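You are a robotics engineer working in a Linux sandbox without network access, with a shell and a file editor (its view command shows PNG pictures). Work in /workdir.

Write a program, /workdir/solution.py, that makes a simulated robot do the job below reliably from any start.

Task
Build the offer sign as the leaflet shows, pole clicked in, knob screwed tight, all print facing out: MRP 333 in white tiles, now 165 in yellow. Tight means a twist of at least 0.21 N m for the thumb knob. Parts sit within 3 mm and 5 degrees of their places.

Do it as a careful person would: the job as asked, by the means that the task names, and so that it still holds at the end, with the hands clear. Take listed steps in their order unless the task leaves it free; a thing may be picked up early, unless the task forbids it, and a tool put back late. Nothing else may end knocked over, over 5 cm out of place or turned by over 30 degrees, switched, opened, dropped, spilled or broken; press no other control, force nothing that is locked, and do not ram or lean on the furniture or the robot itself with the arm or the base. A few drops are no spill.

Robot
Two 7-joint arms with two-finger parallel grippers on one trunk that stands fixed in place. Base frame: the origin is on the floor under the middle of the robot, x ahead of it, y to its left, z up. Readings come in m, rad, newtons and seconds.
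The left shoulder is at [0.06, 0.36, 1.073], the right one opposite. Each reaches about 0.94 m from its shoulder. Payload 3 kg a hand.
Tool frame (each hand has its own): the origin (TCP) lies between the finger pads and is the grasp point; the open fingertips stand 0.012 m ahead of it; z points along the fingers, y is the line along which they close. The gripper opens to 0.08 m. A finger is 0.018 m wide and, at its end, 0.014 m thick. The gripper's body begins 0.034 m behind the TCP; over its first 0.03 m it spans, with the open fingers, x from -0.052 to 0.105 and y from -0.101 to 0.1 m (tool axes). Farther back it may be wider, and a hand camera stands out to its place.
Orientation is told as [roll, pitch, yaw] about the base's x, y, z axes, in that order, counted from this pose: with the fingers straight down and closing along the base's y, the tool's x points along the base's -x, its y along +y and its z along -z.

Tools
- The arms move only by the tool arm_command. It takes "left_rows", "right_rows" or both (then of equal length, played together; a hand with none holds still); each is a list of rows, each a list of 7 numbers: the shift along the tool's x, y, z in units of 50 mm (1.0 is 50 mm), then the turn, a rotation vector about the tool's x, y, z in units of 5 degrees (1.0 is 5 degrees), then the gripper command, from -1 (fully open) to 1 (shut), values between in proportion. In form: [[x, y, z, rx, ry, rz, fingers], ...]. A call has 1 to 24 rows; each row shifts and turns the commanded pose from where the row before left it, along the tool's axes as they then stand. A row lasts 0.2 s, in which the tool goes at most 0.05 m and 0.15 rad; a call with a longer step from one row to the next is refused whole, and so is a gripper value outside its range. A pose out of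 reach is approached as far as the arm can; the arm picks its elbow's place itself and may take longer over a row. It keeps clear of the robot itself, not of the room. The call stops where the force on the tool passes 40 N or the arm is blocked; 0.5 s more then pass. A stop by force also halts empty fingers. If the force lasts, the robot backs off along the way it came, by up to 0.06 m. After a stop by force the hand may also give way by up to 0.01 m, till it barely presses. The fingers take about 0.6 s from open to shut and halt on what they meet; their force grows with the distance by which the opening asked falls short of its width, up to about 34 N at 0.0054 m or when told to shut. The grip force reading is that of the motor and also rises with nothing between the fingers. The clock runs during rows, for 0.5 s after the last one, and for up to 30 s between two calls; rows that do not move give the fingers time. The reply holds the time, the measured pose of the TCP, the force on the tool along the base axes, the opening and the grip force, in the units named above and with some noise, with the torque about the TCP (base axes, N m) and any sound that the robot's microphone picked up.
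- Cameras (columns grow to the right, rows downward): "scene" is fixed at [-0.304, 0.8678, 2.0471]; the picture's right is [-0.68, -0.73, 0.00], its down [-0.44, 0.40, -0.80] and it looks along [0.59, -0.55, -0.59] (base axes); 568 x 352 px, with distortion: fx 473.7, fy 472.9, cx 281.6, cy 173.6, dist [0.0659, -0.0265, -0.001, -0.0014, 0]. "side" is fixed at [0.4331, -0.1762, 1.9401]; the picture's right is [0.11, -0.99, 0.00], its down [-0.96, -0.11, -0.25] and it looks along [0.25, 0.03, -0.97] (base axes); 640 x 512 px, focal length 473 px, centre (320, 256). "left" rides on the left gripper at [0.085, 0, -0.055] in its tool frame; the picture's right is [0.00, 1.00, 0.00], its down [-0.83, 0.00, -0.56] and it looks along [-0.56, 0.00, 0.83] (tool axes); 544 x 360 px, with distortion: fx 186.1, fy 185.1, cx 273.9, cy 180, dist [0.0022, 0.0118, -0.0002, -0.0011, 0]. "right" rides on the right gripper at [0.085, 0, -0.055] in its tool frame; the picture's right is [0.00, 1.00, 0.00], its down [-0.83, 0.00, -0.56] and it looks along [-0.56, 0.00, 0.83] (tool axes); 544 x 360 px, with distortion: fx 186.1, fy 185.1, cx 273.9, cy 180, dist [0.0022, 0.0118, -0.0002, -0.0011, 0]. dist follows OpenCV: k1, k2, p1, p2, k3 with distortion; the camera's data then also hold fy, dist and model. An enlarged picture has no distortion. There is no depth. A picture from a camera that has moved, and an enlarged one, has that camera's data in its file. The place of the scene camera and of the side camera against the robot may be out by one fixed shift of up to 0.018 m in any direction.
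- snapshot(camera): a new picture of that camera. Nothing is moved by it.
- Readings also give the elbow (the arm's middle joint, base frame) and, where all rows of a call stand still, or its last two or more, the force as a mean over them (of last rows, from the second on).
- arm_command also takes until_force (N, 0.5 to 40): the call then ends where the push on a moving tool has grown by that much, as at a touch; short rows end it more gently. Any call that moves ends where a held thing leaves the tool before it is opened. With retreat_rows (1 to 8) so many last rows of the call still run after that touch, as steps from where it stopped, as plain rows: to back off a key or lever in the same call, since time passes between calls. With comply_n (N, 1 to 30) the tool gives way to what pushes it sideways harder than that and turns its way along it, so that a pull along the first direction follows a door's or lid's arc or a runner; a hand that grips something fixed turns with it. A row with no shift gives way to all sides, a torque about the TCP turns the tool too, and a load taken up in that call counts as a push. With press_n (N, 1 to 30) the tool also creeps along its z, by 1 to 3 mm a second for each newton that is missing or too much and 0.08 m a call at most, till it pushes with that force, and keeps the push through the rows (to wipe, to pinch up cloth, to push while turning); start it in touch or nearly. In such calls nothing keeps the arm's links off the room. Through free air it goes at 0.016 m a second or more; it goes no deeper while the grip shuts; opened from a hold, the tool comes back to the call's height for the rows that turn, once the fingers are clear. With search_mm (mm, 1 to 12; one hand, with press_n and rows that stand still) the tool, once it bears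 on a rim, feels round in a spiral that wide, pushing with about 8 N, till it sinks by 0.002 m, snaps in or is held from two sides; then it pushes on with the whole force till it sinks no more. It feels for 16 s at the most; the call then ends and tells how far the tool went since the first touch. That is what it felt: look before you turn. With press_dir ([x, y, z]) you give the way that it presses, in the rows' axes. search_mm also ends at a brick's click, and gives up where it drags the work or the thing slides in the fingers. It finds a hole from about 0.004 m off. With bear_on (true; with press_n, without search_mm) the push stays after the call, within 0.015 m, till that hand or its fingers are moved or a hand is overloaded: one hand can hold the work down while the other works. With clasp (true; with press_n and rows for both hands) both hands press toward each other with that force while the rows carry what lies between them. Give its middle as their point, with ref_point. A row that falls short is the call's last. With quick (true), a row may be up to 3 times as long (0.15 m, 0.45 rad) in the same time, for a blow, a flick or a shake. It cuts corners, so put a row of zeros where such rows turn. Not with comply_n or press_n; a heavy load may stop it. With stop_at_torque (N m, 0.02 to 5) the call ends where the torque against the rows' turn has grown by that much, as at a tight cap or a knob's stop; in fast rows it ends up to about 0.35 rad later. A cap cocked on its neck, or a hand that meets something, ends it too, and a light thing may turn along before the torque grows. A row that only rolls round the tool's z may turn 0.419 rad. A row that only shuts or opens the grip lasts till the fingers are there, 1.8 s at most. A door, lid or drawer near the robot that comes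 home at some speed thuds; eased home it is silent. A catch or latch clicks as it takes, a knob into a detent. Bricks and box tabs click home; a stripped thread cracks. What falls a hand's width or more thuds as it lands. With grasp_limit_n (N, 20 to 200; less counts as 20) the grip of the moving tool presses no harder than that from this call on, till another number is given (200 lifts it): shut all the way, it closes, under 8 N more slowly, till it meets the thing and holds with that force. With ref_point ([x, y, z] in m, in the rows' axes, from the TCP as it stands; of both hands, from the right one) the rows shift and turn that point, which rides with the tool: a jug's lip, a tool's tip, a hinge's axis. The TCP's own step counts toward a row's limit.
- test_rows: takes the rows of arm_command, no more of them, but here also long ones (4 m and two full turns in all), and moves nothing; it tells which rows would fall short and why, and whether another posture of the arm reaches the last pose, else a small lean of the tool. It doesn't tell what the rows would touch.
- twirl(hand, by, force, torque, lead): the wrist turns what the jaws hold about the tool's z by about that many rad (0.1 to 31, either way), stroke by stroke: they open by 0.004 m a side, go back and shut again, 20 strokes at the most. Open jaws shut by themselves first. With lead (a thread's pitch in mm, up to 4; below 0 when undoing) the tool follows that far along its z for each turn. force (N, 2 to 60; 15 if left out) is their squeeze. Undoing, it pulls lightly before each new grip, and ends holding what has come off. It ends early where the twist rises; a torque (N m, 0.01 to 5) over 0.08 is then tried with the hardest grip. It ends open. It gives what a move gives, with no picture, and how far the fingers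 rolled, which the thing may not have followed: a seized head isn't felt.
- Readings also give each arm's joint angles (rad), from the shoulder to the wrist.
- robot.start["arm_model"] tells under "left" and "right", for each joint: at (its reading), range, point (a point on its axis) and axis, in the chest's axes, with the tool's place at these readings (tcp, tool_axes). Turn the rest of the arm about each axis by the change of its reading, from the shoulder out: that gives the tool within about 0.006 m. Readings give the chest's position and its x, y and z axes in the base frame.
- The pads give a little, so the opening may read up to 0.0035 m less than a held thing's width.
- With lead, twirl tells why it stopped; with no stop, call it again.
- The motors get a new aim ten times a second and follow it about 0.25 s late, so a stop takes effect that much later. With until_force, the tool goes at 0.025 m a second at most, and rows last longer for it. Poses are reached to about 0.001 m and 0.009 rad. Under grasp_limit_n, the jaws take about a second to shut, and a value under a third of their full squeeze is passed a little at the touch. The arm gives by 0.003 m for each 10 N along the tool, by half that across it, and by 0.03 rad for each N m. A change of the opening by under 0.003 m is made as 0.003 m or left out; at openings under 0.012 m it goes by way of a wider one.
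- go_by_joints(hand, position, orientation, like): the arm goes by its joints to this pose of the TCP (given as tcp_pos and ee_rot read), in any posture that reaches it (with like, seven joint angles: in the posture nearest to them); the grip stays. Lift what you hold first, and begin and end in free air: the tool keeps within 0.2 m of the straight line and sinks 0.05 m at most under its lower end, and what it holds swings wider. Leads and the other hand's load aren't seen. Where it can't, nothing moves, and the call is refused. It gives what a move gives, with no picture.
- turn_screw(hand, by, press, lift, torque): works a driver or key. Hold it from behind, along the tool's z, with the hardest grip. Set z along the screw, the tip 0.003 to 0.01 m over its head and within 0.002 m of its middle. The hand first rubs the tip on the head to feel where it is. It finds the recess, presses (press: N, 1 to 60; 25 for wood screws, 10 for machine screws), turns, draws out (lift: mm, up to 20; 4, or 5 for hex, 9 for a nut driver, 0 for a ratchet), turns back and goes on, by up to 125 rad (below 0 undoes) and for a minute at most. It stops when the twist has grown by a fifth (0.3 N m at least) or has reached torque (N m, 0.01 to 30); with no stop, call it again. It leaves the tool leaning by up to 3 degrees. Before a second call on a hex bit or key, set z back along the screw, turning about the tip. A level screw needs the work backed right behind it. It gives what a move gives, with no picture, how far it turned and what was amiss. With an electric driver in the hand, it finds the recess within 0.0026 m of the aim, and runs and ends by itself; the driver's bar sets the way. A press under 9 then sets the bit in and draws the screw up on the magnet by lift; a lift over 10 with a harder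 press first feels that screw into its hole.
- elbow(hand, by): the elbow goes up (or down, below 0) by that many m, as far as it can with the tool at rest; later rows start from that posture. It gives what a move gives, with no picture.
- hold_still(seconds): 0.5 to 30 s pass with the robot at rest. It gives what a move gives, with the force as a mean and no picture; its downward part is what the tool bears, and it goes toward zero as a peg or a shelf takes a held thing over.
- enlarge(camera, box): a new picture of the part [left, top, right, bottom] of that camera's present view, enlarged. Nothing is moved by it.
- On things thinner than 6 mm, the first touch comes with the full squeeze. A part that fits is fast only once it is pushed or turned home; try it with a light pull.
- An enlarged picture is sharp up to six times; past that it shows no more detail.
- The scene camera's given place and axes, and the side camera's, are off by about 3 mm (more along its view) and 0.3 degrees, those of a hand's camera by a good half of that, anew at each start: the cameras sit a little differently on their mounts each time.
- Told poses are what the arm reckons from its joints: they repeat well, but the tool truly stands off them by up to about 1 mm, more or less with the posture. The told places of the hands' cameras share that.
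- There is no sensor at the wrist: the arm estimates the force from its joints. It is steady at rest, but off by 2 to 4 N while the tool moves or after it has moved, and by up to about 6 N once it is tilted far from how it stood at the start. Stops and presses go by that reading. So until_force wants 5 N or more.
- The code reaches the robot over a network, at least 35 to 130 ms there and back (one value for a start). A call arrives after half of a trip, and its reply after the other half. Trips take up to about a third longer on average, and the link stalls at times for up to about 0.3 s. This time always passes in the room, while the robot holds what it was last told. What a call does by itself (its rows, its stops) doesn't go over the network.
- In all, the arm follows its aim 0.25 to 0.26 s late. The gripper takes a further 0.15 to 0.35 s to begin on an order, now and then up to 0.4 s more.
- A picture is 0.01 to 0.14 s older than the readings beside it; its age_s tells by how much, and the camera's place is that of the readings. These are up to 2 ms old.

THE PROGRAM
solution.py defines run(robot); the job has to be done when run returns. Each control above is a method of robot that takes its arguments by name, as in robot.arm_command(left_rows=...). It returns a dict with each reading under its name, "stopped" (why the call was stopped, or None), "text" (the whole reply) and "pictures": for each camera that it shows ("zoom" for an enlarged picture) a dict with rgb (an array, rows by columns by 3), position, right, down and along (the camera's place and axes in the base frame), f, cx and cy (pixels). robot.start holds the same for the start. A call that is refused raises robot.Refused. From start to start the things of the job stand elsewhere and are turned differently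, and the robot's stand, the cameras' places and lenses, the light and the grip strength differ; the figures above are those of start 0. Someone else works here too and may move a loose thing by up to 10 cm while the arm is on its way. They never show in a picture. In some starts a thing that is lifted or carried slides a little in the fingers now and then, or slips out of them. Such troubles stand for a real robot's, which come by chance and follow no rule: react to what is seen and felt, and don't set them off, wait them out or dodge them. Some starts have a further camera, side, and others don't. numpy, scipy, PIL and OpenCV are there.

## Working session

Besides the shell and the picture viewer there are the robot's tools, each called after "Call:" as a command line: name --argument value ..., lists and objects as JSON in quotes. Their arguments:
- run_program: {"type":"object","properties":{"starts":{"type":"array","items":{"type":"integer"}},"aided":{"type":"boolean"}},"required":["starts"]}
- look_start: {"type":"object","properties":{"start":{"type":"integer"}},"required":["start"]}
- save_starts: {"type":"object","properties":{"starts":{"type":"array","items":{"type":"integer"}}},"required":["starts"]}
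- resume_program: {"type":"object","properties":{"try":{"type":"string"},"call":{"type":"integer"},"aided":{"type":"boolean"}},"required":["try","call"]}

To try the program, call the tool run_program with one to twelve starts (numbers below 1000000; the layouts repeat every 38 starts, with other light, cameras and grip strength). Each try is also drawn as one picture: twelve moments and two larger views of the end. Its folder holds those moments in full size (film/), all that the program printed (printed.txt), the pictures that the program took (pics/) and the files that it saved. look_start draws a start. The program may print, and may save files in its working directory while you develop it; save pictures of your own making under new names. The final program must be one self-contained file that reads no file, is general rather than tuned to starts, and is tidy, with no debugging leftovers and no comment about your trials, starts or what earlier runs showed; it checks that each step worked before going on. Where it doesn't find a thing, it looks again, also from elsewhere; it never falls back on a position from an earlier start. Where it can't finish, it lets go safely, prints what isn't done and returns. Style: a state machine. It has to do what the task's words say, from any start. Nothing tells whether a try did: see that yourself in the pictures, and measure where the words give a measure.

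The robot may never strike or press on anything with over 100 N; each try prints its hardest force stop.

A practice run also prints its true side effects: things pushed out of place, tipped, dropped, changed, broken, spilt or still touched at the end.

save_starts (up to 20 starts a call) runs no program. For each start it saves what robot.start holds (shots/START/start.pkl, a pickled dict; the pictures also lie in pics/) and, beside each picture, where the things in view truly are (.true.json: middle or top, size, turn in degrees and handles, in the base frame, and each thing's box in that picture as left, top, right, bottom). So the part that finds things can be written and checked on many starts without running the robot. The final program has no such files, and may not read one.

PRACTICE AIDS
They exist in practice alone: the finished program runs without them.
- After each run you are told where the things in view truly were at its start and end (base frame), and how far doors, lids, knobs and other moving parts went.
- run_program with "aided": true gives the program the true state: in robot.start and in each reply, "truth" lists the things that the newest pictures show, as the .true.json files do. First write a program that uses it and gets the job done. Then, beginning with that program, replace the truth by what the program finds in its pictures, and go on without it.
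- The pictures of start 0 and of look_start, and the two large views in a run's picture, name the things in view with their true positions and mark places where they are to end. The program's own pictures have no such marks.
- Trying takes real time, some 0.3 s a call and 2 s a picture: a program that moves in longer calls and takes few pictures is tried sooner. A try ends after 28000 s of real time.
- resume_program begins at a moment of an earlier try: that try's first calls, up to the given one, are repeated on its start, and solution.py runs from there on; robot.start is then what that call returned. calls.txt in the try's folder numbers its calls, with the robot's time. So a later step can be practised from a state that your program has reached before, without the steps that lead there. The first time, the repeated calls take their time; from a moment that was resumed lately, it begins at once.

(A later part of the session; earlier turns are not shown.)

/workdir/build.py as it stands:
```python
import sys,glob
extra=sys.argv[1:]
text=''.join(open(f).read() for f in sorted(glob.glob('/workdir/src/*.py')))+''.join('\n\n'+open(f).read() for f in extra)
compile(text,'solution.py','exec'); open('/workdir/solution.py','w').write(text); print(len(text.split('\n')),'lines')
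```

Call:
run_program --starts '[266,267,268,269,270,271,272,273,274,275,276,277]'

```text
start 266: the program ran to its end; ended at 954 s after 532 calls; force stops 0; side effects: none; picture: runs/051_start266/film.png
truly, at the start (base frame, m): sign foot middle [0.785, -0.107, 0.9], turned -101.0 degrees; sign frame middle [0.814, -0.353, 0.944], turned -90.0 degrees; name plate middle [0.695, -0.305, 0.906], turned -90.0 degrees; offer disc middle [0.715, -0.415, 0.929], turned -90.0 degrees; white number three tile middle [0.702, 0.299, 0.905], turned -90.0 degrees; white number three tile middle [0.702, 0.185, 0.905], turned -90.0 degrees; white number three tile middle [0.702, 0.071, 0.905], turned -90.0 degrees; yellow number one tile middle [0.758, 0.185, 0.914], turned -90.0 degrees; yellow number six tile middle [0.758, 0.071, 0.914], turned -90.0 degrees; yellow number five tile middle [0.758, 0.299, 0.914], turned -90.0 degrees; sign pole middle [0.85, -0.493, 0.974], turned -90.0 degrees; thumb knob middle [0.657, -0.396, 0.888], turned -45.0 degrees; sign parts holder middle [0.77, -0.375, 0.895], turned -90.0 degrees; white number eight tile middle [0.702, 0.242, 0.905], turned -90.0 degrees; white number two tile middle [0.702, 0.128, 0.905], turned -90.0 degrees; yellow number seven tile middle [0.758, 0.242, 0.914], turned -90.0 degrees
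truly, at the end (base frame, m): sign foot middle [0.736, -0.11, 0.9], turned -100.0 degrees; sign frame middle [0.747, -0.111, 1.003], turned -101.0 degrees; name plate middle [0.766, -0.07, 1.071], turned -101.0 degrees; offer disc middle [0.745, -0.178, 1.094], turned -101.0 degrees; white number three tile middle [0.733, -0.113, 1.028], turned -101.0 degrees; white number three tile middle [0.719, -0.189, 1.028], turned -101.0 degrees; white number three tile middle [0.726, -0.151, 1.028], turned -101.0 degrees; yellow number one tile middle [0.714, -0.086, 0.977], turned -101.0 degrees; yellow number six tile middle [0.705, -0.133, 0.977], turned -101.0 degrees; yellow number five tile middle [0.696, -0.181, 0.977], turned -101.0 degrees; sign pole middle [0.778, -0.117, 0.979], turned -11.0 degrees; thumb knob middle [0.777, -0.117, 1.073], turned -33.0 degrees
truly, parts that move: spray bottle trigger turns from 0 (shut) to 20 (open) degrees: -0 at the start, -0 to -0 on the way, -0 at the end
Setback: the disc did not go in.
The sign is built.

start 267: the program ran to its end; ended at 843 s after 500 calls; force stops 0; side effects: none; picture: runs/051_start267/film.png
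truly, at the start (base frame, m): sign foot middle [0.759, -0.046, 0.9], turned -91.0 degrees; sign frame middle [0.761, -0.287, 0.944], turned -93.0 degrees; name plate middle [0.644, -0.234, 0.906], turned -93.0 degrees; offer disc middle [0.659, -0.344, 0.929], turned -93.0 degrees; white number three tile middle [0.652, 0.349, 0.905], turned -90.0 degrees; white number three tile middle [0.652, 0.235, 0.905], turned -90.0 degrees; white number three tile middle [0.652, 0.121, 0.905], turned -90.0 degrees; yellow number one tile middle [0.708, 0.235, 0.914], turned -90.0 degrees; yellow number six tile middle [0.708, 0.121, 0.914], turned -90.0 degrees; yellow number five tile middle [0.708, 0.349, 0.914], turned -90.0 degrees; sign pole middle [0.79, -0.429, 0.974], turned -93.0 degrees; thumb knob middle [0.913, -0.4, 0.888], turned -25.0 degrees; sign parts holder middle [0.716, -0.307, 0.895], turned -93.0 degrees; white number two tile middle [0.652, 0.178, 0.905], turned -90.0 degrees; white number eight tile middle [0.652, 0.292, 0.905], turned -90.0 degrees; yellow number eight tile middle [0.708, 0.178, 0.914], turned -90.0 degrees
truly, at the end (base frame, m): sign foot middle [0.68, -0.061, 0.9], turned -88.0 degrees; sign frame middle [0.691, -0.061, 1.003], turned -89.0 degrees; name plate middle [0.701, -0.016, 1.071], turned -89.0 degrees; offer disc middle [0.702, -0.127, 1.094], turned -89.0 degrees; white number three tile middle [0.678, -0.066, 1.028], turned -89.0 degrees; white number three tile middle [0.679, -0.103, 1.028], turned -88.0 degrees; white number three tile middle [0.68, -0.142, 1.028], turned -89.0 degrees; yellow number one tile middle [0.653, -0.042, 0.977], turned -89.0 degrees; yellow number six tile middle [0.655, -0.09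, 0.977], turned -89.0 degrees; yellow number five tile middle [0.656, -0.138, 0.977], turned -88.0 degrees; sign pole middle [0.722, -0.06, 0.979], turned 2.0 degrees; thumb knob middle [0.722, -0.06, 1.073], turned -88.0 degrees; white number eight tile middle [0.652, 0.292, 0.905], turned -90.0 degrees
truly, parts that move: spray bottle trigger turns from 0 (shut) to 20 (open) degrees: -0 at the start, -0 to -0 on the way, -0 at the end
Setback: the foot is not where it was.
The sign is built.

start 268: the program ran to its end; ended at 1284 s after 648 calls; force stops 0; side effects: none; picture: runs/051_start268/film.png
truly, at the start (base frame, m): sign foot middle [0.764, 0.04, 0.9], turned -75.0 degrees; sign frame middle [0.814, -0.203, 0.944], turned -90.0 degrees; name plate middle [0.695, -0.155, 0.906], turned -90.0 degrees; offer disc middle [0.715, -0.265, 0.929], turned -90.0 degrees; white number three tile middle [0.702, 0.449, 0.905], turned -90.0 degrees; white number three tile middle [0.702, 0.335, 0.905], turned -90.0 degrees; white number three tile middle [0.702, 0.221, 0.905], turned -90.0 degrees; yellow number one tile middle [0.758, 0.335, 0.914], turned -90.0 degrees; yellow number six tile middle [0.758, 0.221, 0.914], turned -90.0 degrees; yellow number five tile middle [0.758, 0.449, 0.914], turned -90.0 degrees; sign pole middle [0.85, -0.343, 0.974], turned -90.0 degrees; thumb knob middle [0.882, -0.422, 0.888], turned 46.0 degrees; sign parts holder middle [0.77, -0.225, 0.895], turned -90.0 degrees; white number two tile middle [0.702, 0.278, 0.905], turned -90.0 degrees; white number eight tile middle [0.702, 0.392, 0.905], turned -90.0 degrees; yellow number eight tile middle [0.758, 0.278, 0.914], turned -90.0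 degrees
truly, at the end (base frame, m): sign foot middle [0.697, 0.038, 0.9], turned -75.0 degrees; sign frame middle [0.707, 0.041, 1.003], turned -75.0 degrees; name plate middle [0.695, -0.155, 0.906], turned -90.0 degrees; offer disc middle [0.715, -0.265, 0.929], turned -90.0 degrees; white number three tile middle [0.674, 0.596, 0.878], turned 90.0 degrees; white number three tile middle [0.703, 0.335, 0.905], turned -90.0 degrees; white number three tile middle [0.702, 0.221, 0.905], turned -90.0 degrees; yellow number one tile middle [0.667, 0.05, 0.977], turned -75.0 degrees; yellow number six tile middle [0.679, 0.003, 0.977], turned -75.0 degrees; yellow number five tile middle [0.692, -0.043, 0.977], turned -75.0 degrees; sign pole middle [0.738, 0.049, 0.979], turned -75.0 degrees; thumb knob middle [0.738, 0.049, 1.073], turned 72.0 degrees; white number eight tile middle [0.702, 0.392, 0.905], turned -90.0 degrees
truly, parts that move: spray bottle trigger turns from 0 (shut) to 20 (open) degrees: -0 at the start, -0 to -0 on the way, -0 at the end
Setback: the pole has left the fingers.
Setback: the frame is not where it was.
Setback: the left arm was stopped: stopped in row 7 (left hand): the held thing left the tool; the commanded pose is now the measured one.
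Setback: the left arm has no free way.
Setback: the left arm was stopped: stopped in row 6 (left hand): the held thing left the tool; the commanded pose is now the measured one.
Setback: the white tile is the other way round.
Setback: the fingers met something over the white tile.
Setback: the left arm fell short.
Setback: the left arm fell short.
Setback: the left arm fell short.
Setback: the left arm fell short.
Setback: the left arm fell short.
Setback: the left arm fell short.
Setback: the left arm fell short.
Setback: the left arm fell short.
Setback: the left arm fell short.
Setback: the left arm fell short.
Setback: the left arm fell short.
Setback: the left arm fell short.
Not done: white 3 in the MRP row; white 3 in the MRP row; white 3 in the MRP row; name plate in the frame; disc in the frame.

start 269: the program ran to its end; ended at 956 s after 544 calls; force stops 0; side effects: none; picture: runs/051_start269/film.png
truly, at the start (base frame, m): sign foot middle [0.776, -0.02, 0.9], turned -86.0 degrees; sign frame middle [0.814, -0.253, 0.944], turned -90.0 degrees; name plate middle [0.695, -0.205, 0.906], turned -90.0 degrees; offer disc middle [0.715, -0.315, 0.929], turned -90.0 degrees; white number three tile middle [0.702, 0.399, 0.905], turned -90.0 degrees; white number three tile middle [0.702, 0.285, 0.905], turned -90.0 degrees; white number three tile middle [0.702, 0.171, 0.905], turned -90.0 degrees; yellow number one tile middle [0.758, 0.285, 0.914], turned -90.0 degrees; yellow number six tile middle [0.758, 0.171, 0.914], turned -90.0 degrees; yellow number five tile middle [0.758, 0.399, 0.914], turned -90.0 degrees; sign pole middle [0.85, -0.393, 0.974], turned -90.0 degrees; thumb knob middle [0.696, -0.474, 0.888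], turned -43.0 degrees; white number two tile middle [0.702, 0.228, 0.905], turned -90.0 degrees; yellow number eight tile middle [0.758, 0.228, 0.914], turned -90.0 degrees; white number eight tile middle [0.702, 0.342, 0.905], turned -90.0 degrees; yellow number seven tile middle [0.758, 0.342, 0.914], turned -90.0 degrees
truly, at the end (base frame, m): sign foot middle [0.69, -0.021, 0.9], turned -86.0 degrees; sign frame middle [0.701, -0.021, 1.003], turned -86.0 degrees; name plate middle [0.708, 0.024, 1.071], turned -86.0 degrees; offer disc middle [0.715, -0.085, 1.094], turned -86.0 degrees; white number three tile middle [0.688, -0.027, 1.028], turned -86.0 degrees; white number three tile middle [0.691, -0.064, 1.028], turned -85.0 degrees; white number three tile middle [0.694, -0.103, 1.028], turned -85.0 degrees; yellow number one tile middle [0.662, -0.004, 0.977], turned -86.0 degrees; yellow number six tile middle [0.666, -0.052, 0.977], turned -86.0 degrees; yellow number five tile middle [0.669, -0.1, 0.977], turned -86.0 degrees; sign pole middle [0.732, -0.018, 0.979], turned 4.0 degrees; thumb knob middle [0.732, -0.018, 1.073], turned -26.0 degrees; white number eight tile middle [0.703, 0.341, 0.905], turned -90.0 degrees
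truly, parts that move: spray bottle trigger turns from 0 (shut) to 20 (open) degrees: -0 at the start, -0 to -0 on the way, -0 at the end
Setback: the white tile did not go in.
The sign is built.

start 270: the program ran to its end; ended at 1128 s after 644 calls; force stops 0; side effects: none; picture: runs/051_start270/film.png
truly, at the start (base frame, m): sign foot middle [0.746, 0.039, 0.9], turned -94.0 degrees; sign frame middle [0.767, -0.218, 0.944], turned -90.0 degrees; name plate middle [0.648, -0.171, 0.906], turned -90.0 degrees; offer disc middle [0.669, -0.281, 0.929], turned -90.0 degrees; white number three tile middle [0.652, 0.449, 0.905], turned -90.0 degrees; white number three tile middle [0.652, 0.335, 0.905], turned -90.0 degrees; white number three tile middle [0.652, 0.221, 0.905], turned -90.0 degrees; yellow number one tile middle [0.708, 0.335, 0.914], turned -90.0 degrees; yellow number six tile middle [0.708, 0.221, 0.914], turned -90.0 degrees; yellow number five tile middle [0.708, 0.449, 0.914], turned -90.0 degrees; sign pole middle [0.804, -0.358, 0.974], turned -90.0 degrees; thumb knob middle [0.911, -0.295, 0.888], turned -79.0 degrees; white number two tile middle [0.652, 0.278, 0.905], turned -90.0 degrees; yellow number eight tile middle [0.708, 0.278, 0.914], turned -90.0 degrees; white number eight tile middle [0.652, 0.392, 0.905], turned -90.0 degrees; number tile holder middle [0.68, 0.335, 0.887], turned -90.0 degrees
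truly, at the end (base frame, m): sign foot middle [0.7, 0.041, 0.9], turned -94.0 degrees; sign frame middle [0.711, 0.04, 1.003], turned -94.0 degrees; name plate middle [0.725, 0.083, 1.071], turned -94.0 degrees; offer disc middle [0.716, -0.027, 1.094], turned -94.0 degrees; white number three tile middle [0.697, 0.037, 1.028], turned -94.0 degrees; white number three tile middle [0.694, -0.002, 1.028], turned -94.0 degrees; white number three tile middle [0.691, -0.039, 1.028], turned -94.0 degrees; yellow number one tile middle [0.675, 0.061, 0.977], turned -94.0 degrees; yellow number six tile middle [0.671, 0.014, 0.977], turned -94.0 degrees; yellow number five tile middle [0.668, -0.033, 0.977], turned -94.0 degrees; thumb knob middle [0.742, 0.038, 1.073], turned -111.0 degrees; white number eight tile middle [0.653, 0.392, 0.905], turned -90.0 degrees; yellow number seven tile middle [0.709, 0.392, 0.914], turned -90.0 degrees; white number two tile middle [0.653, 0.278, 0.905], turned -90.0 degrees; number tile holder middle [0.681, 0.335, 0.887], turned -90.0 degrees
truly, parts that move: spray bottle trigger turns from 0 (shut) to 20 (open) degrees: -0 at the start, -0 to -0 on the way, -0 at the end
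Setback: the left arm was stopped: stopped in row 9 (left hand): the held thing left the tool; the commanded pose is now the measured one.
Setback: the yellow tile did not go in.
Setback: the left arm was stopped: stopped in row 5 (left hand): the held thing left the tool; the commanded pose is now the measured one.
The sign is built.

start 271: the program ran to its end; ended at 886 s after 507 calls; force stops 0; side effects: none; picture: runs/051_start271/film.png
truly, at the start (base frame, m): sign foot middle [0.74, -0.008, 0.9], turned -90.0 degrees; sign frame middle [0.763, -0.296, 0.944], turned 85.0 degrees; name plate middle [0.648, -0.231, 0.906], turned -97.0 degrees; offer disc middle [0.654, -0.343, 0.929], turned -97.0 degrees; white number three tile middle [0.652, 0.399, 0.905], turned -90.0 degrees; white number three tile middle [0.652, 0.285, 0.905], turned -90.0 degrees; white number three tile middle [0.652, 0.171, 0.905], turned -90.0 degrees; yellow number one tile middle [0.708, 0.285, 0.914], turned -90.0 degrees; yellow number six tile middle [0.708, 0.171, 0.914], turned -90.0 degrees; yellow number five tile middle [0.708, 0.399, 0.914], turned -90.0 degrees; sign pole middle [0.778, -0.437, 0.974], turned -97.0 degrees; thumb knob middle [0.681, -0.221, 0.896], turned 79.0 degrees; white number two tile middle [0.652, 0.228, 0.905], turned -90.0 degrees; white number eight tile middle [0.652, 0.342, 0.905], turned -90.0 degrees; yellow number eight tile middle [0.708, 0.228, 0.914], turned -90.0 degrees; number tile holder middle [0.68, 0.285, 0.887], turned -90.0 degrees
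truly, at the end (base frame, m): sign foot middle [0.688, -0.01, 0.9], turned -90.0 degrees; sign frame middle [0.699, -0.01, 1.003], turned -90.0 degrees; name plate middle [0.71, 0.034, 1.071], turned -90.0 degrees; offer disc middle [0.709, -0.076, 1.094], turned -91.0 degrees; white number three tile middle [0.686, -0.014, 1.028], turned -90.0 degrees; white number three tile middle [0.685, -0.052, 1.028], turned -90.0 degrees; white number three tile middle [0.685, -0.091, 1.028], turned -90.0 degrees; yellow number one tile middle [0.662, 0.009, 0.977], turned -90.0 degrees; yellow number six tile middle [0.661, -0.039, 0.977], turned -90.0 degrees; yellow number five tile middle [0.661, -0.087, 0.977], turned -90.0 degrees; sign pole middle [0.73, -0.01, 0.979], turned -90.0 degrees; thumb knob middle [0.73, -0.01, 1.073], turned -165.0 degrees; white number eight tile middle [0.652, 0.342, 0.905], turned -90.0 degrees; yellow number seven tile middle [0.708, 0.342, 0.914], turned -90.0 degrees
truly, parts that move: spray bottle trigger turns from 0 (shut) to 20 (open) degrees: -0 at the start, -0 to -0 on the way, -0 at the end
The sign is built.

start 272: the program ran to its end; ended at 899 s after 491 calls; force stops 0; side effects: none; picture: runs/051_start272/film.png
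truly, at the start (base frame, m): sign foot middle [0.709, 0.092, 0.9], turned -103.0 degrees; sign frame middle [0.764, -0.153, 0.944], turned -90.0 degrees; name plate middle [0.645, -0.105, 0.906], turned -90.0 degrees; offer disc middle [0.665, -0.215, 0.929], turned -90.0 degrees; white number three tile middle [0.652, 0.499, 0.905], turned -90.0 degrees; white number three tile middle [0.652, 0.385, 0.905], turned -90.0 degrees; white number three tile middle [0.652, 0.271, 0.905], turned -90.0 degrees; yellow number one tile middle [0.708, 0.385, 0.914], turned -90.0 degrees; yellow number six tile middle [0.708, 0.271, 0.914], turned -90.0 degrees; yellow number five tile middle [0.708, 0.499, 0.914], turned -90.0 degrees; sign pole middle [0.8, -0.293, 0.974], turned -90.0 degrees; thumb knob middle [0.905, -0.2, 0.888], turned -132.0 degrees; white number two tile middle [0.652, 0.328, 0.905], turned -90.0 degrees; white number eight tile middle [0.652, 0.442, 0.905], turned -90.0 degrees; yellow number eight tile middle [0.708, 0.328, 0.914], turned -90.0 degrees; sign parts holder middle [0.72, -0.175, 0.895], turned -90.0 degrees
truly, at the end (base frame, m): sign foot middle [0.691, 0.093, 0.9], turned -102.0 degrees; sign frame middle [0.701, 0.091, 1.003], turned -101.0 degrees; name plate middle [0.72, 0.131, 1.071], turned -101.0 degrees; offer disc middle [0.698, 0.024, 1.094], turned -101.0 degrees; white number three tile middle [0.687, 0.088, 1.028], turned -101.0 degrees; white number three tile middle [0.68, 0.051, 1.028], turned -101.0 degrees; white number three tile middle [0.673, 0.014, 1.028], turned -101.0 degrees; yellow number one tile middle [0.668, 0.116, 0.977], turned -101.0 degrees; yellow number six tile middle [0.659, 0.07,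 0.977], turned -101.0 degrees; yellow number five tile middle [0.65, 0.022, 0.977], turned -101.0 degrees; sign pole middle [0.732, 0.085, 0.979], turned -101.0 degrees; thumb knob middle [0.732, 0.085, 1.073], turned -154.0 degrees; white number eight tile middle [0.652, 0.442, 0.905], turned -90.0 degrees; white number two tile middle [0.652, 0.328, 0.905], turned -90.0 degrees; yellow number seven tile middle [0.708, 0.442, 0.914], turned -90.0 degrees; number tile holder middle [0.68, 0.385, 0.887], turned -90.0 degrees
truly, parts that move: spray bottle trigger turns from 0 (shut) to 20 (open) degrees: -0 at the start, -0 to -0 on the way, -0 at the end
The sign is built.

start 273: the program ran to its end; ended at 833 s after 460 calls; force stops 0; side effects: none; picture: runs/051_start273/film.png
truly, at the start (base frame, m): sign foot middle [0.683, 0.031, 0.9], turned -83.0 degrees; sign frame middle [0.714, -0.203, 0.944], turned -90.0 degrees; name plate middle [0.595, -0.155, 0.906], turned -90.0 degrees; offer disc middle [0.615, -0.265, 0.929], turned -90.0 degrees; white number three tile middle [0.602, 0.449, 0.905], turned -90.0 degrees; white number three tile middle [0.602, 0.335, 0.905], turned -90.0 degrees; white number three tile middle [0.602, 0.221, 0.905], turned -90.0 degrees; yellow number one tile middle [0.658, 0.335, 0.914], turned -90.0 degrees; yellow number six tile middle [0.658, 0.221, 0.914], turned -90.0 degrees; yellow number five tile middle [0.658, 0.449, 0.914], turned -90.0 degrees; sign pole middle [0.75, -0.343, 0.974], turned -90.0 degrees; thumb knob middle [0.555, -0.335, 0.888], turned 99.0 degrees; white number eight tile middle [0.602, 0.392, 0.905], turned -90.0 degrees; yellow number seven tile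 middle [0.658, 0.392, 0.914], turned -90.0 degrees; white number two tile middle [0.602, 0.278, 0.905], turned -90.0 degrees; yellow number eight tile middle [0.658, 0.278, 0.914], turned -90.0 degrees
truly, at the end (base frame, m): sign foot middle [0.683, 0.031, 0.9], turned -83.0 degrees; sign frame middle [0.694, 0.033, 1.003], turned -83.0 degrees; name plate middle [0.7, 0.077, 1.071], turned -83.0 degrees; offer disc middle [0.714, -0.031, 1.094], turned -83.0 degrees; white number three tile middle [0.682, 0.027, 1.028], turned -83.0 degrees; white number three tile middle [0.686, -0.011, 1.028], turned -84.0 degrees; white number three tile middle [0.69, -0.049, 1.028], turned -83.0 degrees; yellow number one tile middle [0.655, 0.048, 0.977], turned -83.0 degrees; yellow number six tile middle [0.66, 0.0, 0.977], turned -83.0 degrees; yellow number five tile middle [0.666, -0.048, 0.977], turned -83.0 degrees; sign pole middle [0.725, 0.036, 0.979], turned -173.0 degrees; thumb knob middle [0.725, 0.036, 1.073], turned 102.0 degrees; white number eight tile middle [0.602, 0.392, 0.905], turned -90.0 degrees; yellow number seven tile middle [0.658, 0.392, 0.914], turned -90.0 degrees; white number two tile middle [0.602, 0.278, 0.905], turned -90.0 degrees; number tile holder middle [0.63, 0.335, 0.887], turned -90.0 degrees
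truly, parts that move: spray bottle trigger turns from 0 (shut) to 20 (open) degrees: -0 at the start, -0 to -0 on the way, -0 at the end
The sign is built.

start 274: the program ran to its end; ended at 824 s after 461 calls; force stops 0; side effects: none; picture: runs/051_start274/film.png
truly, at the start (base frame, m): sign foot middle [0.677, 0.001, 0.9], turned -94.0 degrees; sign frame middle [0.714, -0.253, 0.944], turned -90.0 degrees; name plate middle [0.595, -0.205, 0.906], turned -90.0 degrees; offer disc middle [0.615, -0.315, 0.929], turned -90.0 degrees; white number three tile middle [0.602, 0.399, 0.905], turned -90.0 degrees; white number three tile middle [0.602, 0.285, 0.905], turned -90.0 degrees; white number three tile middle [0.602, 0.171, 0.905], turned -90.0 degrees; yellow number one tile middle [0.658, 0.285, 0.914], turned -90.0 degrees; yellow number six tile middle [0.658, 0.171, 0.914], turned -90.0 degrees; yellow number five tile middle [0.658, 0.399, 0.914], turned -90.0 degrees; sign pole middle [0.75, -0.393, 0.974], turned -90.0 degrees; thumb knob middle [0.75, -0.457, 0.888], turned -138.0 degrees; white number two tile middle [0.602, 0.228, 0.905], turned -90.0 degrees; white number eight tile middle [0.602, 0.342, 0.905], turned -90.0 degrees; yellow number eight tile middle [0.658, 0.228, 0.914], turned -90.0 degrees; yellow number seven tile middle [0.658, 0.342, 0.914], turned -90.0 degrees
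truly, at the end (base frame, m): sign foot middle [0.684, -0.002, 0.9], turned -95.0 degrees; sign frame middle [0.695, -0.003, 1.003], turned -95.0 degrees; name plate middle [0.71, 0.04, 1.071], turned -95.0 degrees; offer disc middle [0.699, -0.07, 1.094], turned -95.0 degrees; white number three tile middle [0.681, -0.006, 1.028], turned -95.0 degrees; white number three tile middle [0.678, -0.044, 1.028], turned -95.0 degrees; white number three tile middle [0.674, -0.082, 1.028], turned -95.0 degrees; yellow number one tile middle [0.66, 0.02, 0.977], turned -95.0 degrees; yellow number six tile middle [0.655, -0.028, 0.977], turned -95.0 degrees; yellow number five tile middle [0.65, -0.076, 0.977], turned -95.0 degrees; sign pole middle [0.726, -0.006, 0.979], turned -5.0 degrees; thumb knob middle [0.726, -0.006, 1.073], turned -111.0 degrees; white number eight tile middle [0.602, 0.342, 0.905], turned -90.0 degrees; yellow number seven tile middle [0.658, 0.342, 0.914], turned -90.0 degrees; number tile holder middle [0.63, 0.285, 0.887], turned -90.0 degrees; white number two tile middle [0.602, 0.228, 0.905], turned -90.0 degrees
truly, parts that move: spray bottle trigger turns from 0 (shut) to 20 (open) degrees: -0 at the start, -0 to -0 on the way, -0 at the end
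The sign is built.

start 275: the program ran to its end; ended at 893 s after 504 calls; force stops 0; side effects: none; picture: runs/051_start275/film.png
truly, at the start (base frame, m): sign foot middle [0.772, -0.116, 0.9], turned -83.0 degrees; sign frame middle [0.768, -0.366, 0.944], turned -92.0 degrees; name plate middle [0.65, -0.314, 0.906], turned -92.0 degrees; offer disc middle [0.667, -0.425, 0.929], turned -92.0 degrees; white number three tile middle [0.652, 0.299, 0.905], turned -90.0 degrees; white number three tile middle [0.652, 0.185, 0.905], turned -90.0 degrees; white number three tile middle [0.652, 0.071, 0.905], turned -90.0 degrees; yellow number one tile middle [0.708, 0.185, 0.914], turned -90.0 degrees; yellow number six tile middle [0.708, 0.071, 0.914], turned -90.0 degrees; yellow number five tile middle [0.708, 0.299, 0.914], turned -90.0 degrees; sign pole middle [0.8, -0.507, 0.974], turned -92.0 degrees; thumb knob middle [0.692, -0.507, 0.896], turned -36.0 degrees; white number two tile middle [0.652, 0.128, 0.905], turned -90.0 degrees; white number eight tile middle [0.652, 0.242, 0.905], turned -90.0 degrees; yellow number eight tile middle [0.708, 0.128, 0.914], turned -90.0 degrees; yellow number seven tile middle [0.708, 0.242, 0.914], turned -90.0 degrees
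truly, at the end (base frame, m): sign foot middle [0.737, -0.12, 0.9], turned -84.0 degrees; sign frame middle [0.747, -0.119, 1.003], turned -85.0 degrees; name plate middle [0.754, -0.073, 1.071], turned -85.0 degrees; offer disc middle [0.766, -0.183, 1.094], turned -85.0 degrees; white number three tile middle [0.742, -0.201, 1.028], turned -85.0 degrees; white number three tile middle [0.739, -0.163, 1.028], turned -84.0 degrees; white number three tile middle [0.735, -0.125, 1.028], turned -84.0 degrees; yellow number one tile middle [0.709, -0.103, 0.977], turned -85.0 degrees; yellow number six tile middle [0.713, -0.151, 0.976], turned -85.0 degrees; yellow number five tile middle [0.716, -0.199, 0.977], turned -85.0 degrees; sign pole middle [0.779, -0.116, 0.979], turned -84.0 degrees; thumb knob middle [0.779, -0.116, 1.073], turned -66.0 degrees
truly, parts that move: spray bottle trigger turns from 0 (shut) to 20 (open) degrees: -0 at the start, -0 to -0 on the way, -0 at the end
Setback: the disc did not go in.
Setback: the disc did not go in.
The sign is built.

start 276: the program ran to its end; ended at 771 s after 436 calls; force stops 0; side effects: none; picture: runs/051_start276/film.png
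truly, at the start (base frame, m): sign foot middle [0.656, 0.087, 0.9], turned -96.0 degrees; sign frame middle [0.679, -0.352, 0.942], turned 90.0 degrees; name plate middle [0.595, -0.105, 0.906], turned -90.0 degrees; offer disc middle [0.615, -0.215, 0.929], turned -90.0 degrees; white number three tile middle [0.602, 0.499, 0.905], turned -90.0 degrees; white number three tile middle [0.602, 0.385, 0.905], turned -90.0 degrees; white number three tile middle [0.602, 0.271, 0.905], turned -90.0 degrees; yellow number one tile middle [0.658, 0.385, 0.914], turned -90.0 degrees; yellow number six tile middle [0.658, 0.271, 0.914], turned -90.0 degrees; yellow number five tile middle [0.658, 0.499, 0.914], turned -90.0 degrees; sign pole middle [0.75, -0.293, 0.974], turned -90.0 degrees; thumb knob middle [0.536, -0.096, 0.888], turned -142.0 degrees; white number two tile middle [0.602, 0.328, 0.905], turned -90.0 degrees; white number eight tile middle [0.602, 0.442, 0.905], turned -90.0 degrees; yellow number eight tile middle [0.658, 0.328, 0.914], turned -90.0 degrees; yellow number seven tile middle [0.658, 0.442, 0.914], turned -90.0 degrees
truly, at the end (base frame, m): sign foot middle [0.656, 0.087, 0.9], turned -97.0 degrees; sign frame middle [0.666, 0.086, 1.003], turned -97.0 degrees; name plate middle [0.682, 0.127, 1.071], turned -97.0 degrees; offer disc middle [0.668, 0.019, 1.094], turned -97.0 degrees; white number three tile middle [0.652, 0.082, 1.028], turned -97.0 degrees; white number three tile middle [0.648, 0.045, 1.028], turned -97.0 degrees; white number three tile middle [0.644, 0.006, 1.028], turned -97.0 degrees; yellow number one tile middle [0.633, 0.109, 0.977], turned -97.0 degrees; yellow number six tile middle [0.626, 0.061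, 0.977], turned -97.0 degrees; yellow number five tile middle [0.62, 0.013, 0.977], turned -97.0 degrees; sign pole middle [0.697, 0.082, 0.979], turned -97.0 degrees; thumb knob middle [0.697, 0.082, 1.073], turned -63.0 degrees; white number eight tile middle [0.602, 0.442, 0.905], turned -90.0 degrees; yellow number seven tile middle [0.658, 0.442, 0.914], turned -90.0 degrees; white number two tile middle [0.602, 0.328, 0.905], turned -90.0 degrees; number tile holder middle [0.63, 0.385, 0.887], turned -90.0 degrees
truly, parts that move: spray bottle trigger turns from 0 (shut) to 20 (open) degrees: -0 at the start, -0 to -0 on the way, -0 at the end
The sign is built.

start 277: the program ran to its end; ended at 812 s after 488 calls; force stops 0; side effects: none; picture: runs/051_start277/film.png
truly, at the start (base frame, m): sign foot middle [0.718, -0.109, 0.9], turned -95.0 degrees; sign frame middle [0.849, -0.421, 0.943], turned 2.0 degrees; name plate middle [0.645, -0.305, 0.906], turned -90.0 degrees; offer disc middle [0.665, -0.415, 0.929], turned -90.0 degrees; white number three tile middle [0.652, 0.299, 0.905], turned -90.0 degrees; white number three tile middle [0.652, 0.185, 0.905], turned -90.0 degrees; white number three tile middle [0.652, 0.071, 0.905], turned -90.0 degrees; yellow number one tile middle [0.708, 0.185, 0.914], turned -90.0 degrees; yellow number six tile middle [0.708, 0.071, 0.914], turned -90.0 degrees; yellow number five tile middle [0.708, 0.299, 0.914], turned -90.0 degrees; sign pole middle [0.8, -0.493, 0.974], turned -90.0 degrees; thumb knob middle [0.644, -0.579, 0.888], turned -152.0 degrees; white number eight tile middle [0.652, 0.242, 0.905], turned -90.0 degrees; yellow number seven tile middle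 [0.708, 0.242, 0.914], turned -90.0 degrees; white number two tile middle [0.652, 0.128, 0.905], turned -90.0 degrees; yellow number eight tile middle [0.708, 0.128, 0.914], turned -90.0 degrees
truly, at the end (base frame, m): sign foot middle [0.706, -0.11, 0.9], turned -95.0 degrees; sign frame middle [0.717, -0.111, 1.003], turned -95.0 degrees; name plate middle [0.732, -0.068, 1.071], turned -95.0 degrees; offer disc middle [0.721, -0.177, 1.094], turned -95.0 degrees; white number three tile middle [0.703, -0.114, 1.028], turned -95.0 degrees; white number three tile middle [0.7, -0.152, 1.028], turned -95.0 degrees; white number three tile middle [0.697, -0.19, 1.028], turned -95.0 degrees; yellow number one tile middle [0.681, -0.089, 0.977], turned -95.0 degrees; yellow number six tile middle [0.677, -0.136, 0.977], turned -95.0 degrees; yellow number five tile middle [0.673, -0.184, 0.977], turned -95.0 degrees; sign pole middle [0.748, -0.114, 0.979], turned -5.0 degrees; thumb knob middle [0.748, -0.114, 1.073], turned -117.0 degrees
truly, parts that move: spray bottle trigger turns from 0 (shut) to 20 (open) degrees: -0 at the start, -0 to -0 on the way, -0 at the end
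Setback: the name plate did not go in.
The sign is built.
```

```bash
cd /workdir; ls runs/051_start268 | head; tail -75 runs/051_start268/calls.txt | cut -c1-210
```

```text
calls.txt
film
film.png
pics
printed.txt
solution.py
574 1190.2 s arm_command
575 1190.9 s arm_command
576 1191.7 s arm_command
577 1193.8 s arm_command
578 1195.0 s arm_command
579 1196.4 s arm_command
580 1200.9 s arm_command
581 1203.3 s arm_command
582 1204.5 s arm_command
583 1205.3 s arm_command
584 1206.0 s arm_command
585 1207.1 s hold_still
586 1208.1 s hold_still
587 1210.0 s arm_command
588 1210.8 s arm_command
589 1211.5 s arm_command
590 1212.6 s hold_still
591 1213.7 s hold_still
592 1215.5 s arm_command
593 1216.3 s arm_command
594 1217.0 s arm_command
595 1218.1 s hold_still
596 1219.2 s hold_still
597 1220.9 s arm_command
598 1221.7 s arm_command
599 1222.4 s arm_command
600 1223.5 s hold_still
601 1224.5 s hold_still
602 1226.4 s arm_command
603 1227.2 s arm_command
604 1228.0 s arm_command
605 1229.0 s hold_still
606 1230.1 s hold_still
607 1231.9 s arm_command
608 1232.7 s arm_command
609 1233.5 s arm_command
610 1234.5 s hold_still
611 1235.6 s hold_still
612 1237.4 s arm_command
613 1238.2 s arm_command
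614 1238.9 s arm_command
615 1240.0 s hold_still
616 1241.0 s hold_still
617 1243.0 s arm_command
618 1243.7 s arm_command
619 1244.5 s arm_command
620 1245.6 s hold_still
621 1246.6 s hold_still
622 1248.5 s arm_command
623 1249.2 s arm_command
624 1250.0 s arm_command
625 1251.0 s hold_still
626 1252.1 s hold_still
627 1254.0 s arm_command
628 1254.7 s arm_command
629 1255.5 s arm_command
630 1256.5 s hold_still
631 1257.6 s hold_still
632 1259.6 s arm_command
633 1260.3 s arm_command
634 1261.1 s arm_command
635 1262.2 s hold_still
636 1263.2 s hold_still
637 1265.1 s arm_command
638 1265.9 s arm_command
639 1266.6 s arm_command
640 1267.7 s hold_still
641 1268.7 s hold_still
642 1272.0 s arm_command
643 1273.5 s arm_command
644 1275.3 s arm_command
645 1278.0 s arm_command
646 1279.2 s arm_command
647 1280.7 s arm_command
648 1283.7 s arm_command
```

View /workdir/runs/051_start268/film.png

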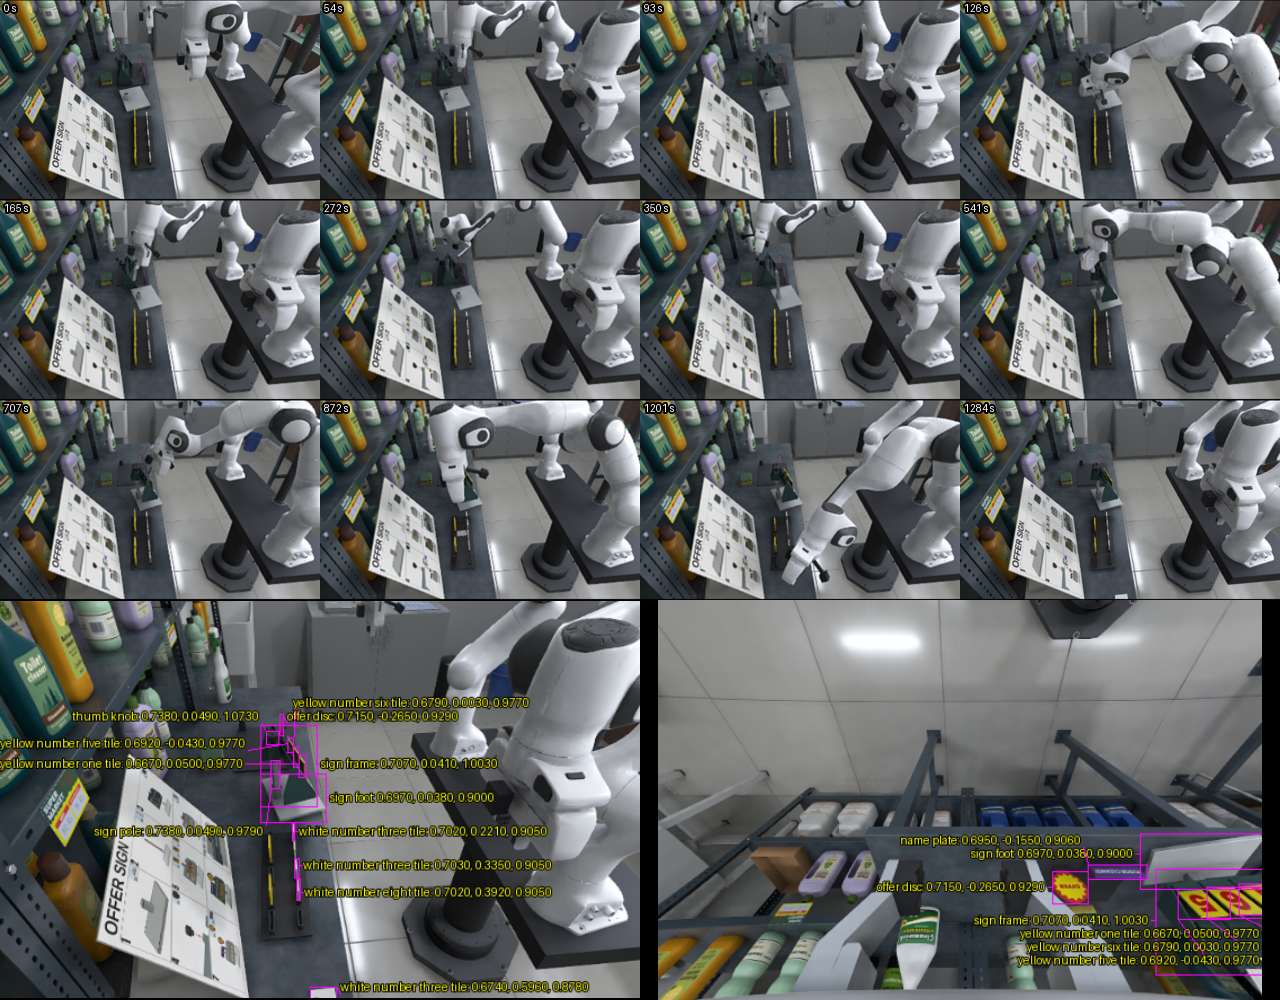

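```bash
cd /workdir && cat src/50_arm.py
```

```text
# ---------------------------------------------------------------------------
# The arms: reach, motion, grip and the hands' cameras.
# ---------------------------------------------------------------------------

class Setback(Exception):
    """A step did not go as it should."""


class NoWay(Setback):
    """An arm cannot get to where it is wanted."""


class Bump(Setback):
    """An arm has met something where its way should have been free."""


DOWN = np.diag([-1.0, 1.0, -1.0, 1.0])
FULL_OPENING, RELEASE = 0.08, 9 * MM
STIFFNESS, WARY_TOUCH, SINKING_STRIDE = 2000.0, 18, 14 * MM
LONGEST_ROW = 0.049, 0.148
SIGHT = 20 * DEG
WRIST_LENGTH, WRIST_OFFSET, UPPER_ARM, FOREARM, ELBOW_CRANK = 0.207, 0.088, 0.3266, 0.3928, 0.215
TWIST_MIDDLE, TWIST_RANGE, MOST_ACROSS = 45 * DEG, 155 * DEG, 62 * DEG


def camera_pose(picture):
    pose = shift(*picture["position"])
    pose[:3, :3] = Rotation.from_matrix(np.c_[picture["right"], picture["down"], picture["along"]]).as_matrix()
    return pose


def swing_of(pose):
    """Rotation vector that swings the fingers from straight down to where they point."""
    return unit(np.cross(-EZ, pose[:3, 2])) * math.acos(min(1.0, max(-1.0, -pose[2, 2])))


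class Arm:
    def __init__(self, robot, side):
        start = robot.start
        self.robot, self.side = robot, side
        self.handedness = 1 if side == "left" else -1
        self.shoulder = np.array(start["chest position"]) + np.array(start["arm_model"][side]["point"][0])
        self.heard_snap, self.wary, self.grip, self.failures = False, False, None, []
        self.read(start)
        self.aim, self.opening, self.easy_posture = self.pose, FULL_OPENING, self.joints
        picture = start["pictures"][side]
        self.told_mount = self.mount = invert(self.pose) @ camera_pose(picture)
        self.focal, self.centre = picture["f"], np.array([picture["cx"], picture["cy"]])
        self.picture_size = np.array(picture["rgb"].shape[1::-1])
        self.white = (1.0, 1.0, 1.0)
        self.rest = shift(0.38, self.handedness * 0.5, 1.16) @ DOWN

    def read(self, reply):
        side = self.side
        self.pose = shift(*reply[side + "_tcp_pos"]) @ DOWN
        self.pose[:3, :3] = Rotation.from_euler("xyz", reply[side + "_ee_rot"]).as_matrix() @ DOWN[:3, :3]
        self.gap, self.force = reply[side + "_finger_gap"], np.array(reply[side + "_wrist_force"])
        self.joints = list(reply[side + "_joint angles"])
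        self.heard_snap |= any(line.startswith("heard") and ("snap" in line or "click" in line)
                               for line in reply.get("text", "").splitlines())
        return reply

    def call(self, control, **arguments):
        try:
            return getattr(self.robot, control)(**arguments)
        except self.robot.Refused as refusal:
            raise Setback(f"{control} was refused: {refusal}") from None

    # Reach.  The first four also take stacks of poses.

    def wrist(self, pose):
        """The wrist's two joints: the one on the tool's axis, and the one that the forearm holds."""
        axis = pose[..., :3, 2]
        roll = pose[..., :3, 3] - WRIST_LENGTH * axis
        out = roll - self.shoulder
        return roll, roll - WRIST_OFFSET * unit(out - axis * np.sum(out * axis, axis=-1, keepdims=True))

    def spare_reach(self, pose):
        return UPPER_ARM + FOREARM - np.linalg.norm(self.wrist(pose)[1] - self.shoulder, axis=-1)

    def bearing(self, pose):
        out = pose[..., :3, 3] - WRIST_LENGTH * pose[..., :3, 2] - self.shoulder
        return np.arctan2(out[..., 1], out[..., 0])

    def twist(self, pose):
        """How far the last joint stands from the middle of its range."""
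        yaw = np.arctan2(-pose[..., 1, 0] - pose[..., 0, 1], pose[..., 1, 1] - pose[..., 0, 0])
        return wrapped(yaw - self.bearing(pose) + self.handedness * TWIST_MIDDLE)

    def reaches(self, pose, spare=0.012):
        across = -self.handedness * self.bearing(pose)
        return self.spare_reach(pose) > spare and abs(self.twist(pose)) < TWIST_RANGE and across < MOST_ACROSS

    def within_reach(self, pose, spare=0.02):
        """The pose, drawn level toward the shoulder as far as need be."""
        inward = unit((self.shoulder - pose[:3, 3]) * (1, 1, 0))
        for _ in range(6):
            pose = nudged(pose, inward * max(spare - self.spare_reach(pose), 0))
        return pose

    def forearm(self, pose):
        """Centres of balls that cover the wrist and the forearm, which bulges to the left."""
        roll, bend = self.wrist(pose)
        for _ in range(2):
            span = min(float(np.linalg.norm(bend - self.shoulder)), UPPER_ARM + FOREARM - 1e-4)
            out = unit(bend - self.shoulder)
            along = (UPPER_ARM ** 2 - FOREARM ** 2 + span ** 2) / (2 * span)
            elbow = self.shoulder + out * along + unit(EZ - out * out[2]) * math.sqrt(max(UPPER_ARM ** 2 - along ** 2, 0))
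            ahead = unit(bend - elbow)
            ahead = unit(ahead - ELBOW_CRANK * unit(EZ - ahead * ahead[2]))
            left = unit(np.cross(ahead, pose[:3, 2]))
            left *= math.copysign(1, left @ np.cross(EZ, ahead))
            bend = roll - WRIST_OFFSET * np.cross(pose[:3, 2], left)
        balls = np.array([(0, 0), (0, 0.07), (0.09, 0.06), (0.16, 0.04), (0.23, 0), (0.3, 0)])
        return np.vstack([roll, bend + balls @ (-ahead, left)])

    # Motion

    def turning(self, start, end):
        """A bound on the angle that the tool turns through on its way."""
        yaws = [self.twist(pose) + self.bearing(pose) for pose in (start, end)]
        swing = float(np.linalg.norm(swing_of(end) - swing_of(start)))
        return swing + abs(yaws[1] - yaws[0]) + 0.3 * abs(self.bearing(end) - self.bearing(start))

    def length(self, start, end):
        """A bound on how far a point of the hand goes on its way."""
        return distance(start, end) + 0.13 * self.turning(start, end)

    def path(self, start, end, shares):
        """Poses on the straight way; the tool turns the way round that its last joint allows."""
        swings, twists = (swing_of(start), swing_of(end)), (self.twist(start), self.twist(end))
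        poses = []
        for share in shares:
            pose = shift(*start[:3, 3] + (end[:3, 3] - start[:3, 3]) * share)
            pose = pose @ turn(swings[0] + (swings[1] - swings[0]) * share)
            twist = twists[0] + (twists[1] - twists[0]) * share
            poses.append(pose @ turn(EZ, twist - self.twist(pose @ DOWN)) @ DOWN)
        return poses

    def follow(self, poses, touch=None, **options):
        """Runs through the poses, one in each row, or up to a touch of so many newtons.  Gives the last reply."""
        grip = 1 - 2 * self.opening / FULL_OPENING
        if touch:
            options["until_force"] = touch
        for first in range(0, len(poses), 24):
            batch = poses[first:first + 24]
            steps = [invert(start) @ end for start, end in zip([self.aim, *batch], batch)]
            rows = [[*step[:3, 3] / 0.05, *rotation_between(np.eye(4), step) / (5 * DEG), grip] for step in steps]
            reply = self.read(self.call("arm_command", **{self.side + "_rows": np.array(rows).tolist()}, **options))
            self.aim = batch[-1]
            halted = reply["stopped"] or not near(self.pose, self.aim, 8 * MM, 1.3 * DEG)
            if halted or not near(self.pose, self.aim, 2 * MM, DEG):
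                self.aim = self.pose
            if halted:
                break
        return reply

    def move(self, goal, stride, touch):
        """Goes by a straight line, easing in and out.  Downward it goes slowly, since nothing below can give way."""
        rows = max(distance(self.aim, goal) / stride, self.turning(self.aim, goal) / 0.125, (self.aim - goal)[2, 3] / SINKING_STRIDE)
        for rows in rows * np.array([1, 1.5, 3]):
            eased = rows > 1.5 and stride > 0.01
            speeds = np.r_[0.5, np.ones(math.ceil(rows - 1)), 0.5] if eased else np.ones(math.ceil(rows + 1e-9))
            poses = self.path(self.aim, goal, np.cumsum(speeds) / speeds.sum())
            if all(near(*step, *LONGEST_ROW) for step in zip([self.aim, *poses], poses)):
                break
        return self.follow(poses, touch)

    def go(self, *goals, stride=0.04, touch=None):
        """A move through free air, from goal to goal; it has to arrive.  After a bump it is slow and ends at a touch."""
        for goal in goals:
            slack = 1 if goal is goals[-1] else 2.5
            for _ in range(3):
                self.lift_elbow()
                stopped = self.move(goal, stride, touch or WARY_TOUCH * self.wary)["stopped"]
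                if stopped:
                    bumped = "left the tool" not in stopped
                    self.wary |= bumped
                    raise (Bump if bumped else Setback)(f"the {self.side} arm was stopped: {stopped}")
                if near(self.pose, goal, slack * 4 * MM, slack * 2.5 * DEG):
                    break
            else:
                raise NoWay(f"the {self.side} arm fell short")

    def lift_elbow(self):
        """Raises the elbow if it has swung far out to the side."""
        if abs(math.sin(self.joints[1]) * math.sin(self.joints[2])) > 0.6:
            with suppress(Setback):
                self.read(self.call("elbow", hand=self.side, by=0.2))

    def contorted(self):
        return max(abs(angle) for angle in self.joints[:6:2]) > 1.9

    def unwind(self):
        """From near its rest, goes there by its joints and takes up its usual posture, if it can."""
        with suppress(Setback):
            self.read(self.call("go_by_joints", hand=self.side, position=self.rest[:3, 3].tolist(),
                                orientation=[0.0, 0.0, 0.0], like=self.easy_posture))
        self.aim = self.pose

    def creep(self, move, touch=None, stride=0.004):
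        """Shifts the tool slowly.  Gives whether it was stopped."""
        rows = math.ceil(np.linalg.norm(move) / stride + 1e-9)
        poses = [nudged(self.aim, np.array(move) * (row + 1) / rows) for row in range(rows)]
        return bool(self.follow(poses, touch)["stopped"])

    def settle(self, goal, point=(0, 0, 0), within=0.35 * MM):
        """Trims the pose until the point, given in tool axes, is where the goal puts it."""
        for _ in range(5):
            rotation = rotation_between(self.pose, goal)
            askew = np.linalg.norm(rotation) > 0.6 * DEG
            if not askew and np.linalg.norm(carry(goal, point) - carry(self.pose, point)) < within:
                break
            rotation = rotation * askew
            miss = carry(goal, point) - carry(nudged(self.pose, rotation=rotation), point)
            self.go(nudged(self.aim, miss, rotation), stride=0.008)

    def press(self, force, **options):
        """Presses straight down with so many newtons and keeps the push."""
        self.follow([self.aim] * 10, press_n=force, press_dir=(self.pose[:3, :3].T @ -EZ).tolist(), **options)

    def ease(self):
        """Takes back the push that the tool bears down with."""
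        for _ in range(3):
            if self.force[2] < 5:
                break
            self.follow([raised(self.aim, self.force[2] / STIFFNESS)])
        self.aim = self.pose

    def rise(self, height=0.028):
        self.go(self.within_reach(raised(self.aim, height), 0.003), stride=0.012)

    def set_opening(self, opening):
        if opening != self.opening:
            self.opening = opening
            self.follow([self.aim])

    def open_a_little(self):
        self.set_opening(min(self.gap + RELEASE, FULL_OPENING))

    def empty(self):
        return self.gap < 1.5 * MM

    def holds(self):
        """Whether the fingers stand as far apart as their grip wants."""
        return abs(self.gap - self.grip.width) < min(2.5 * MM, self.grip.width / 2)

    def twirl(self, angle, squeeze, torque):
        """Screws in what is between the fingers and ends open.  Gives whether the torque was reached."""
        reply = self.read(self.call("twirl", hand=self.side, by=angle, force=squeeze, torque=torque, lead=THREAD_PITCH))
        self.aim, self.opening = self.pose, self.gap
        return "rose to the torque" in (reply["stopped"] or "")

    # Camera

    def camera(self, pose=None):
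        return (self.pose if pose is None else pose) @ self.mount

    def picture(self, left, top, right, bottom):
        """An enlarged View of a part of the camera's picture."""
        box = [int(round(value)) for value in (left, top, right, bottom)]
        picture = self.call("enlarge", camera=self.side, box=box)["pictures"]["zoom"]
        self.pose = camera_pose(picture) @ invert(self.told_mount)
        blockers = [(finger_shape(round(self.gap / MM)), self.pose)]
        return View(picture["rgb"], self.camera(), picture["f"], (picture["cx"], picture["cy"]), blockers, self.white)

    def viewpoint(self, target, span, slant, yaw):
        """The pose from which the camera, slanted from the upright, has the target so far ahead."""
        pose = turn(EZ, yaw) @ turn(EY, SIGHT - slant) @ DOWN
        return nudged(pose, target - carry(pose, self.mount[:3, 3] + span * np.array([-math.sin(SIGHT), 0, math.cos(SIGHT)])))

    def faces(self, points):
        """Whether most of the points lie within the camera's picture."""
        local = carry(invert(self.camera()), points)
        return np.mean((self.focal * abs(local[:, :2]) < local[:, 2:] * self.picture_size / 2).all(axis=1)) > 0.7

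    def look_at(self, points, margin=6 * MM, most=6.0):
        """The closest View that shows the points."""
        local = carry(invert(self.camera()), points)
        depth = np.maximum(local[:, 2:], 0.02)
        pixels, margin = self.centre + self.focal * local[:, :2] / depth, self.focal * margin / depth
        low = np.clip((pixels - margin).min(axis=0), 0, self.picture_size)
        high = np.clip((pixels + margin).max(axis=0), 0, self.picture_size)
        half = self.picture_size / 2 * max(((high - low) / self.picture_size).max(), 1 / most)
        middle = np.clip((low + high) / 2, half, self.picture_size - half)
        return self.picture(*(middle - half), *(middle + half))

    def calibrate(self):
        """Finds how the camera truly sits on the hand, and its white, from the look of the fingers."""
        marks = finger_marks(self.gap)
        views = [self.look_at(carry(self.pose, half), 9 * MM) for half in np.split(marks.points, 2)]
        for view in views:
            view.blockers = []
        camera = views[0].camera
        match = fit(marks, self.pose, views, freedoms(camera, (3, 3, 5), (0.3, 0.3, 0.3)), pivot=camera[:3, 3], tries=20)
        if match.score < 0.6:
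            return False
        self.mount = invert(match.pose) @ camera
        backs = [[(8.8 * MM, side * (self.gap / 2 + 12 * MM), z * MM) for z in range(-3, 7)] for side in (-1, 1)]
        white = np.median([view.sample(view.rgb, view.project(carry(match.pose, back))[0])
                           for view, back in zip(views, backs)], axis=(0, 1))
        self.white = np.maximum(white, 40) / 190
        return True
```

```bash
cd /workdir && cp solution.py final_051.py && python3 build.py dev/trace.py
```

```text
3052 lines
```

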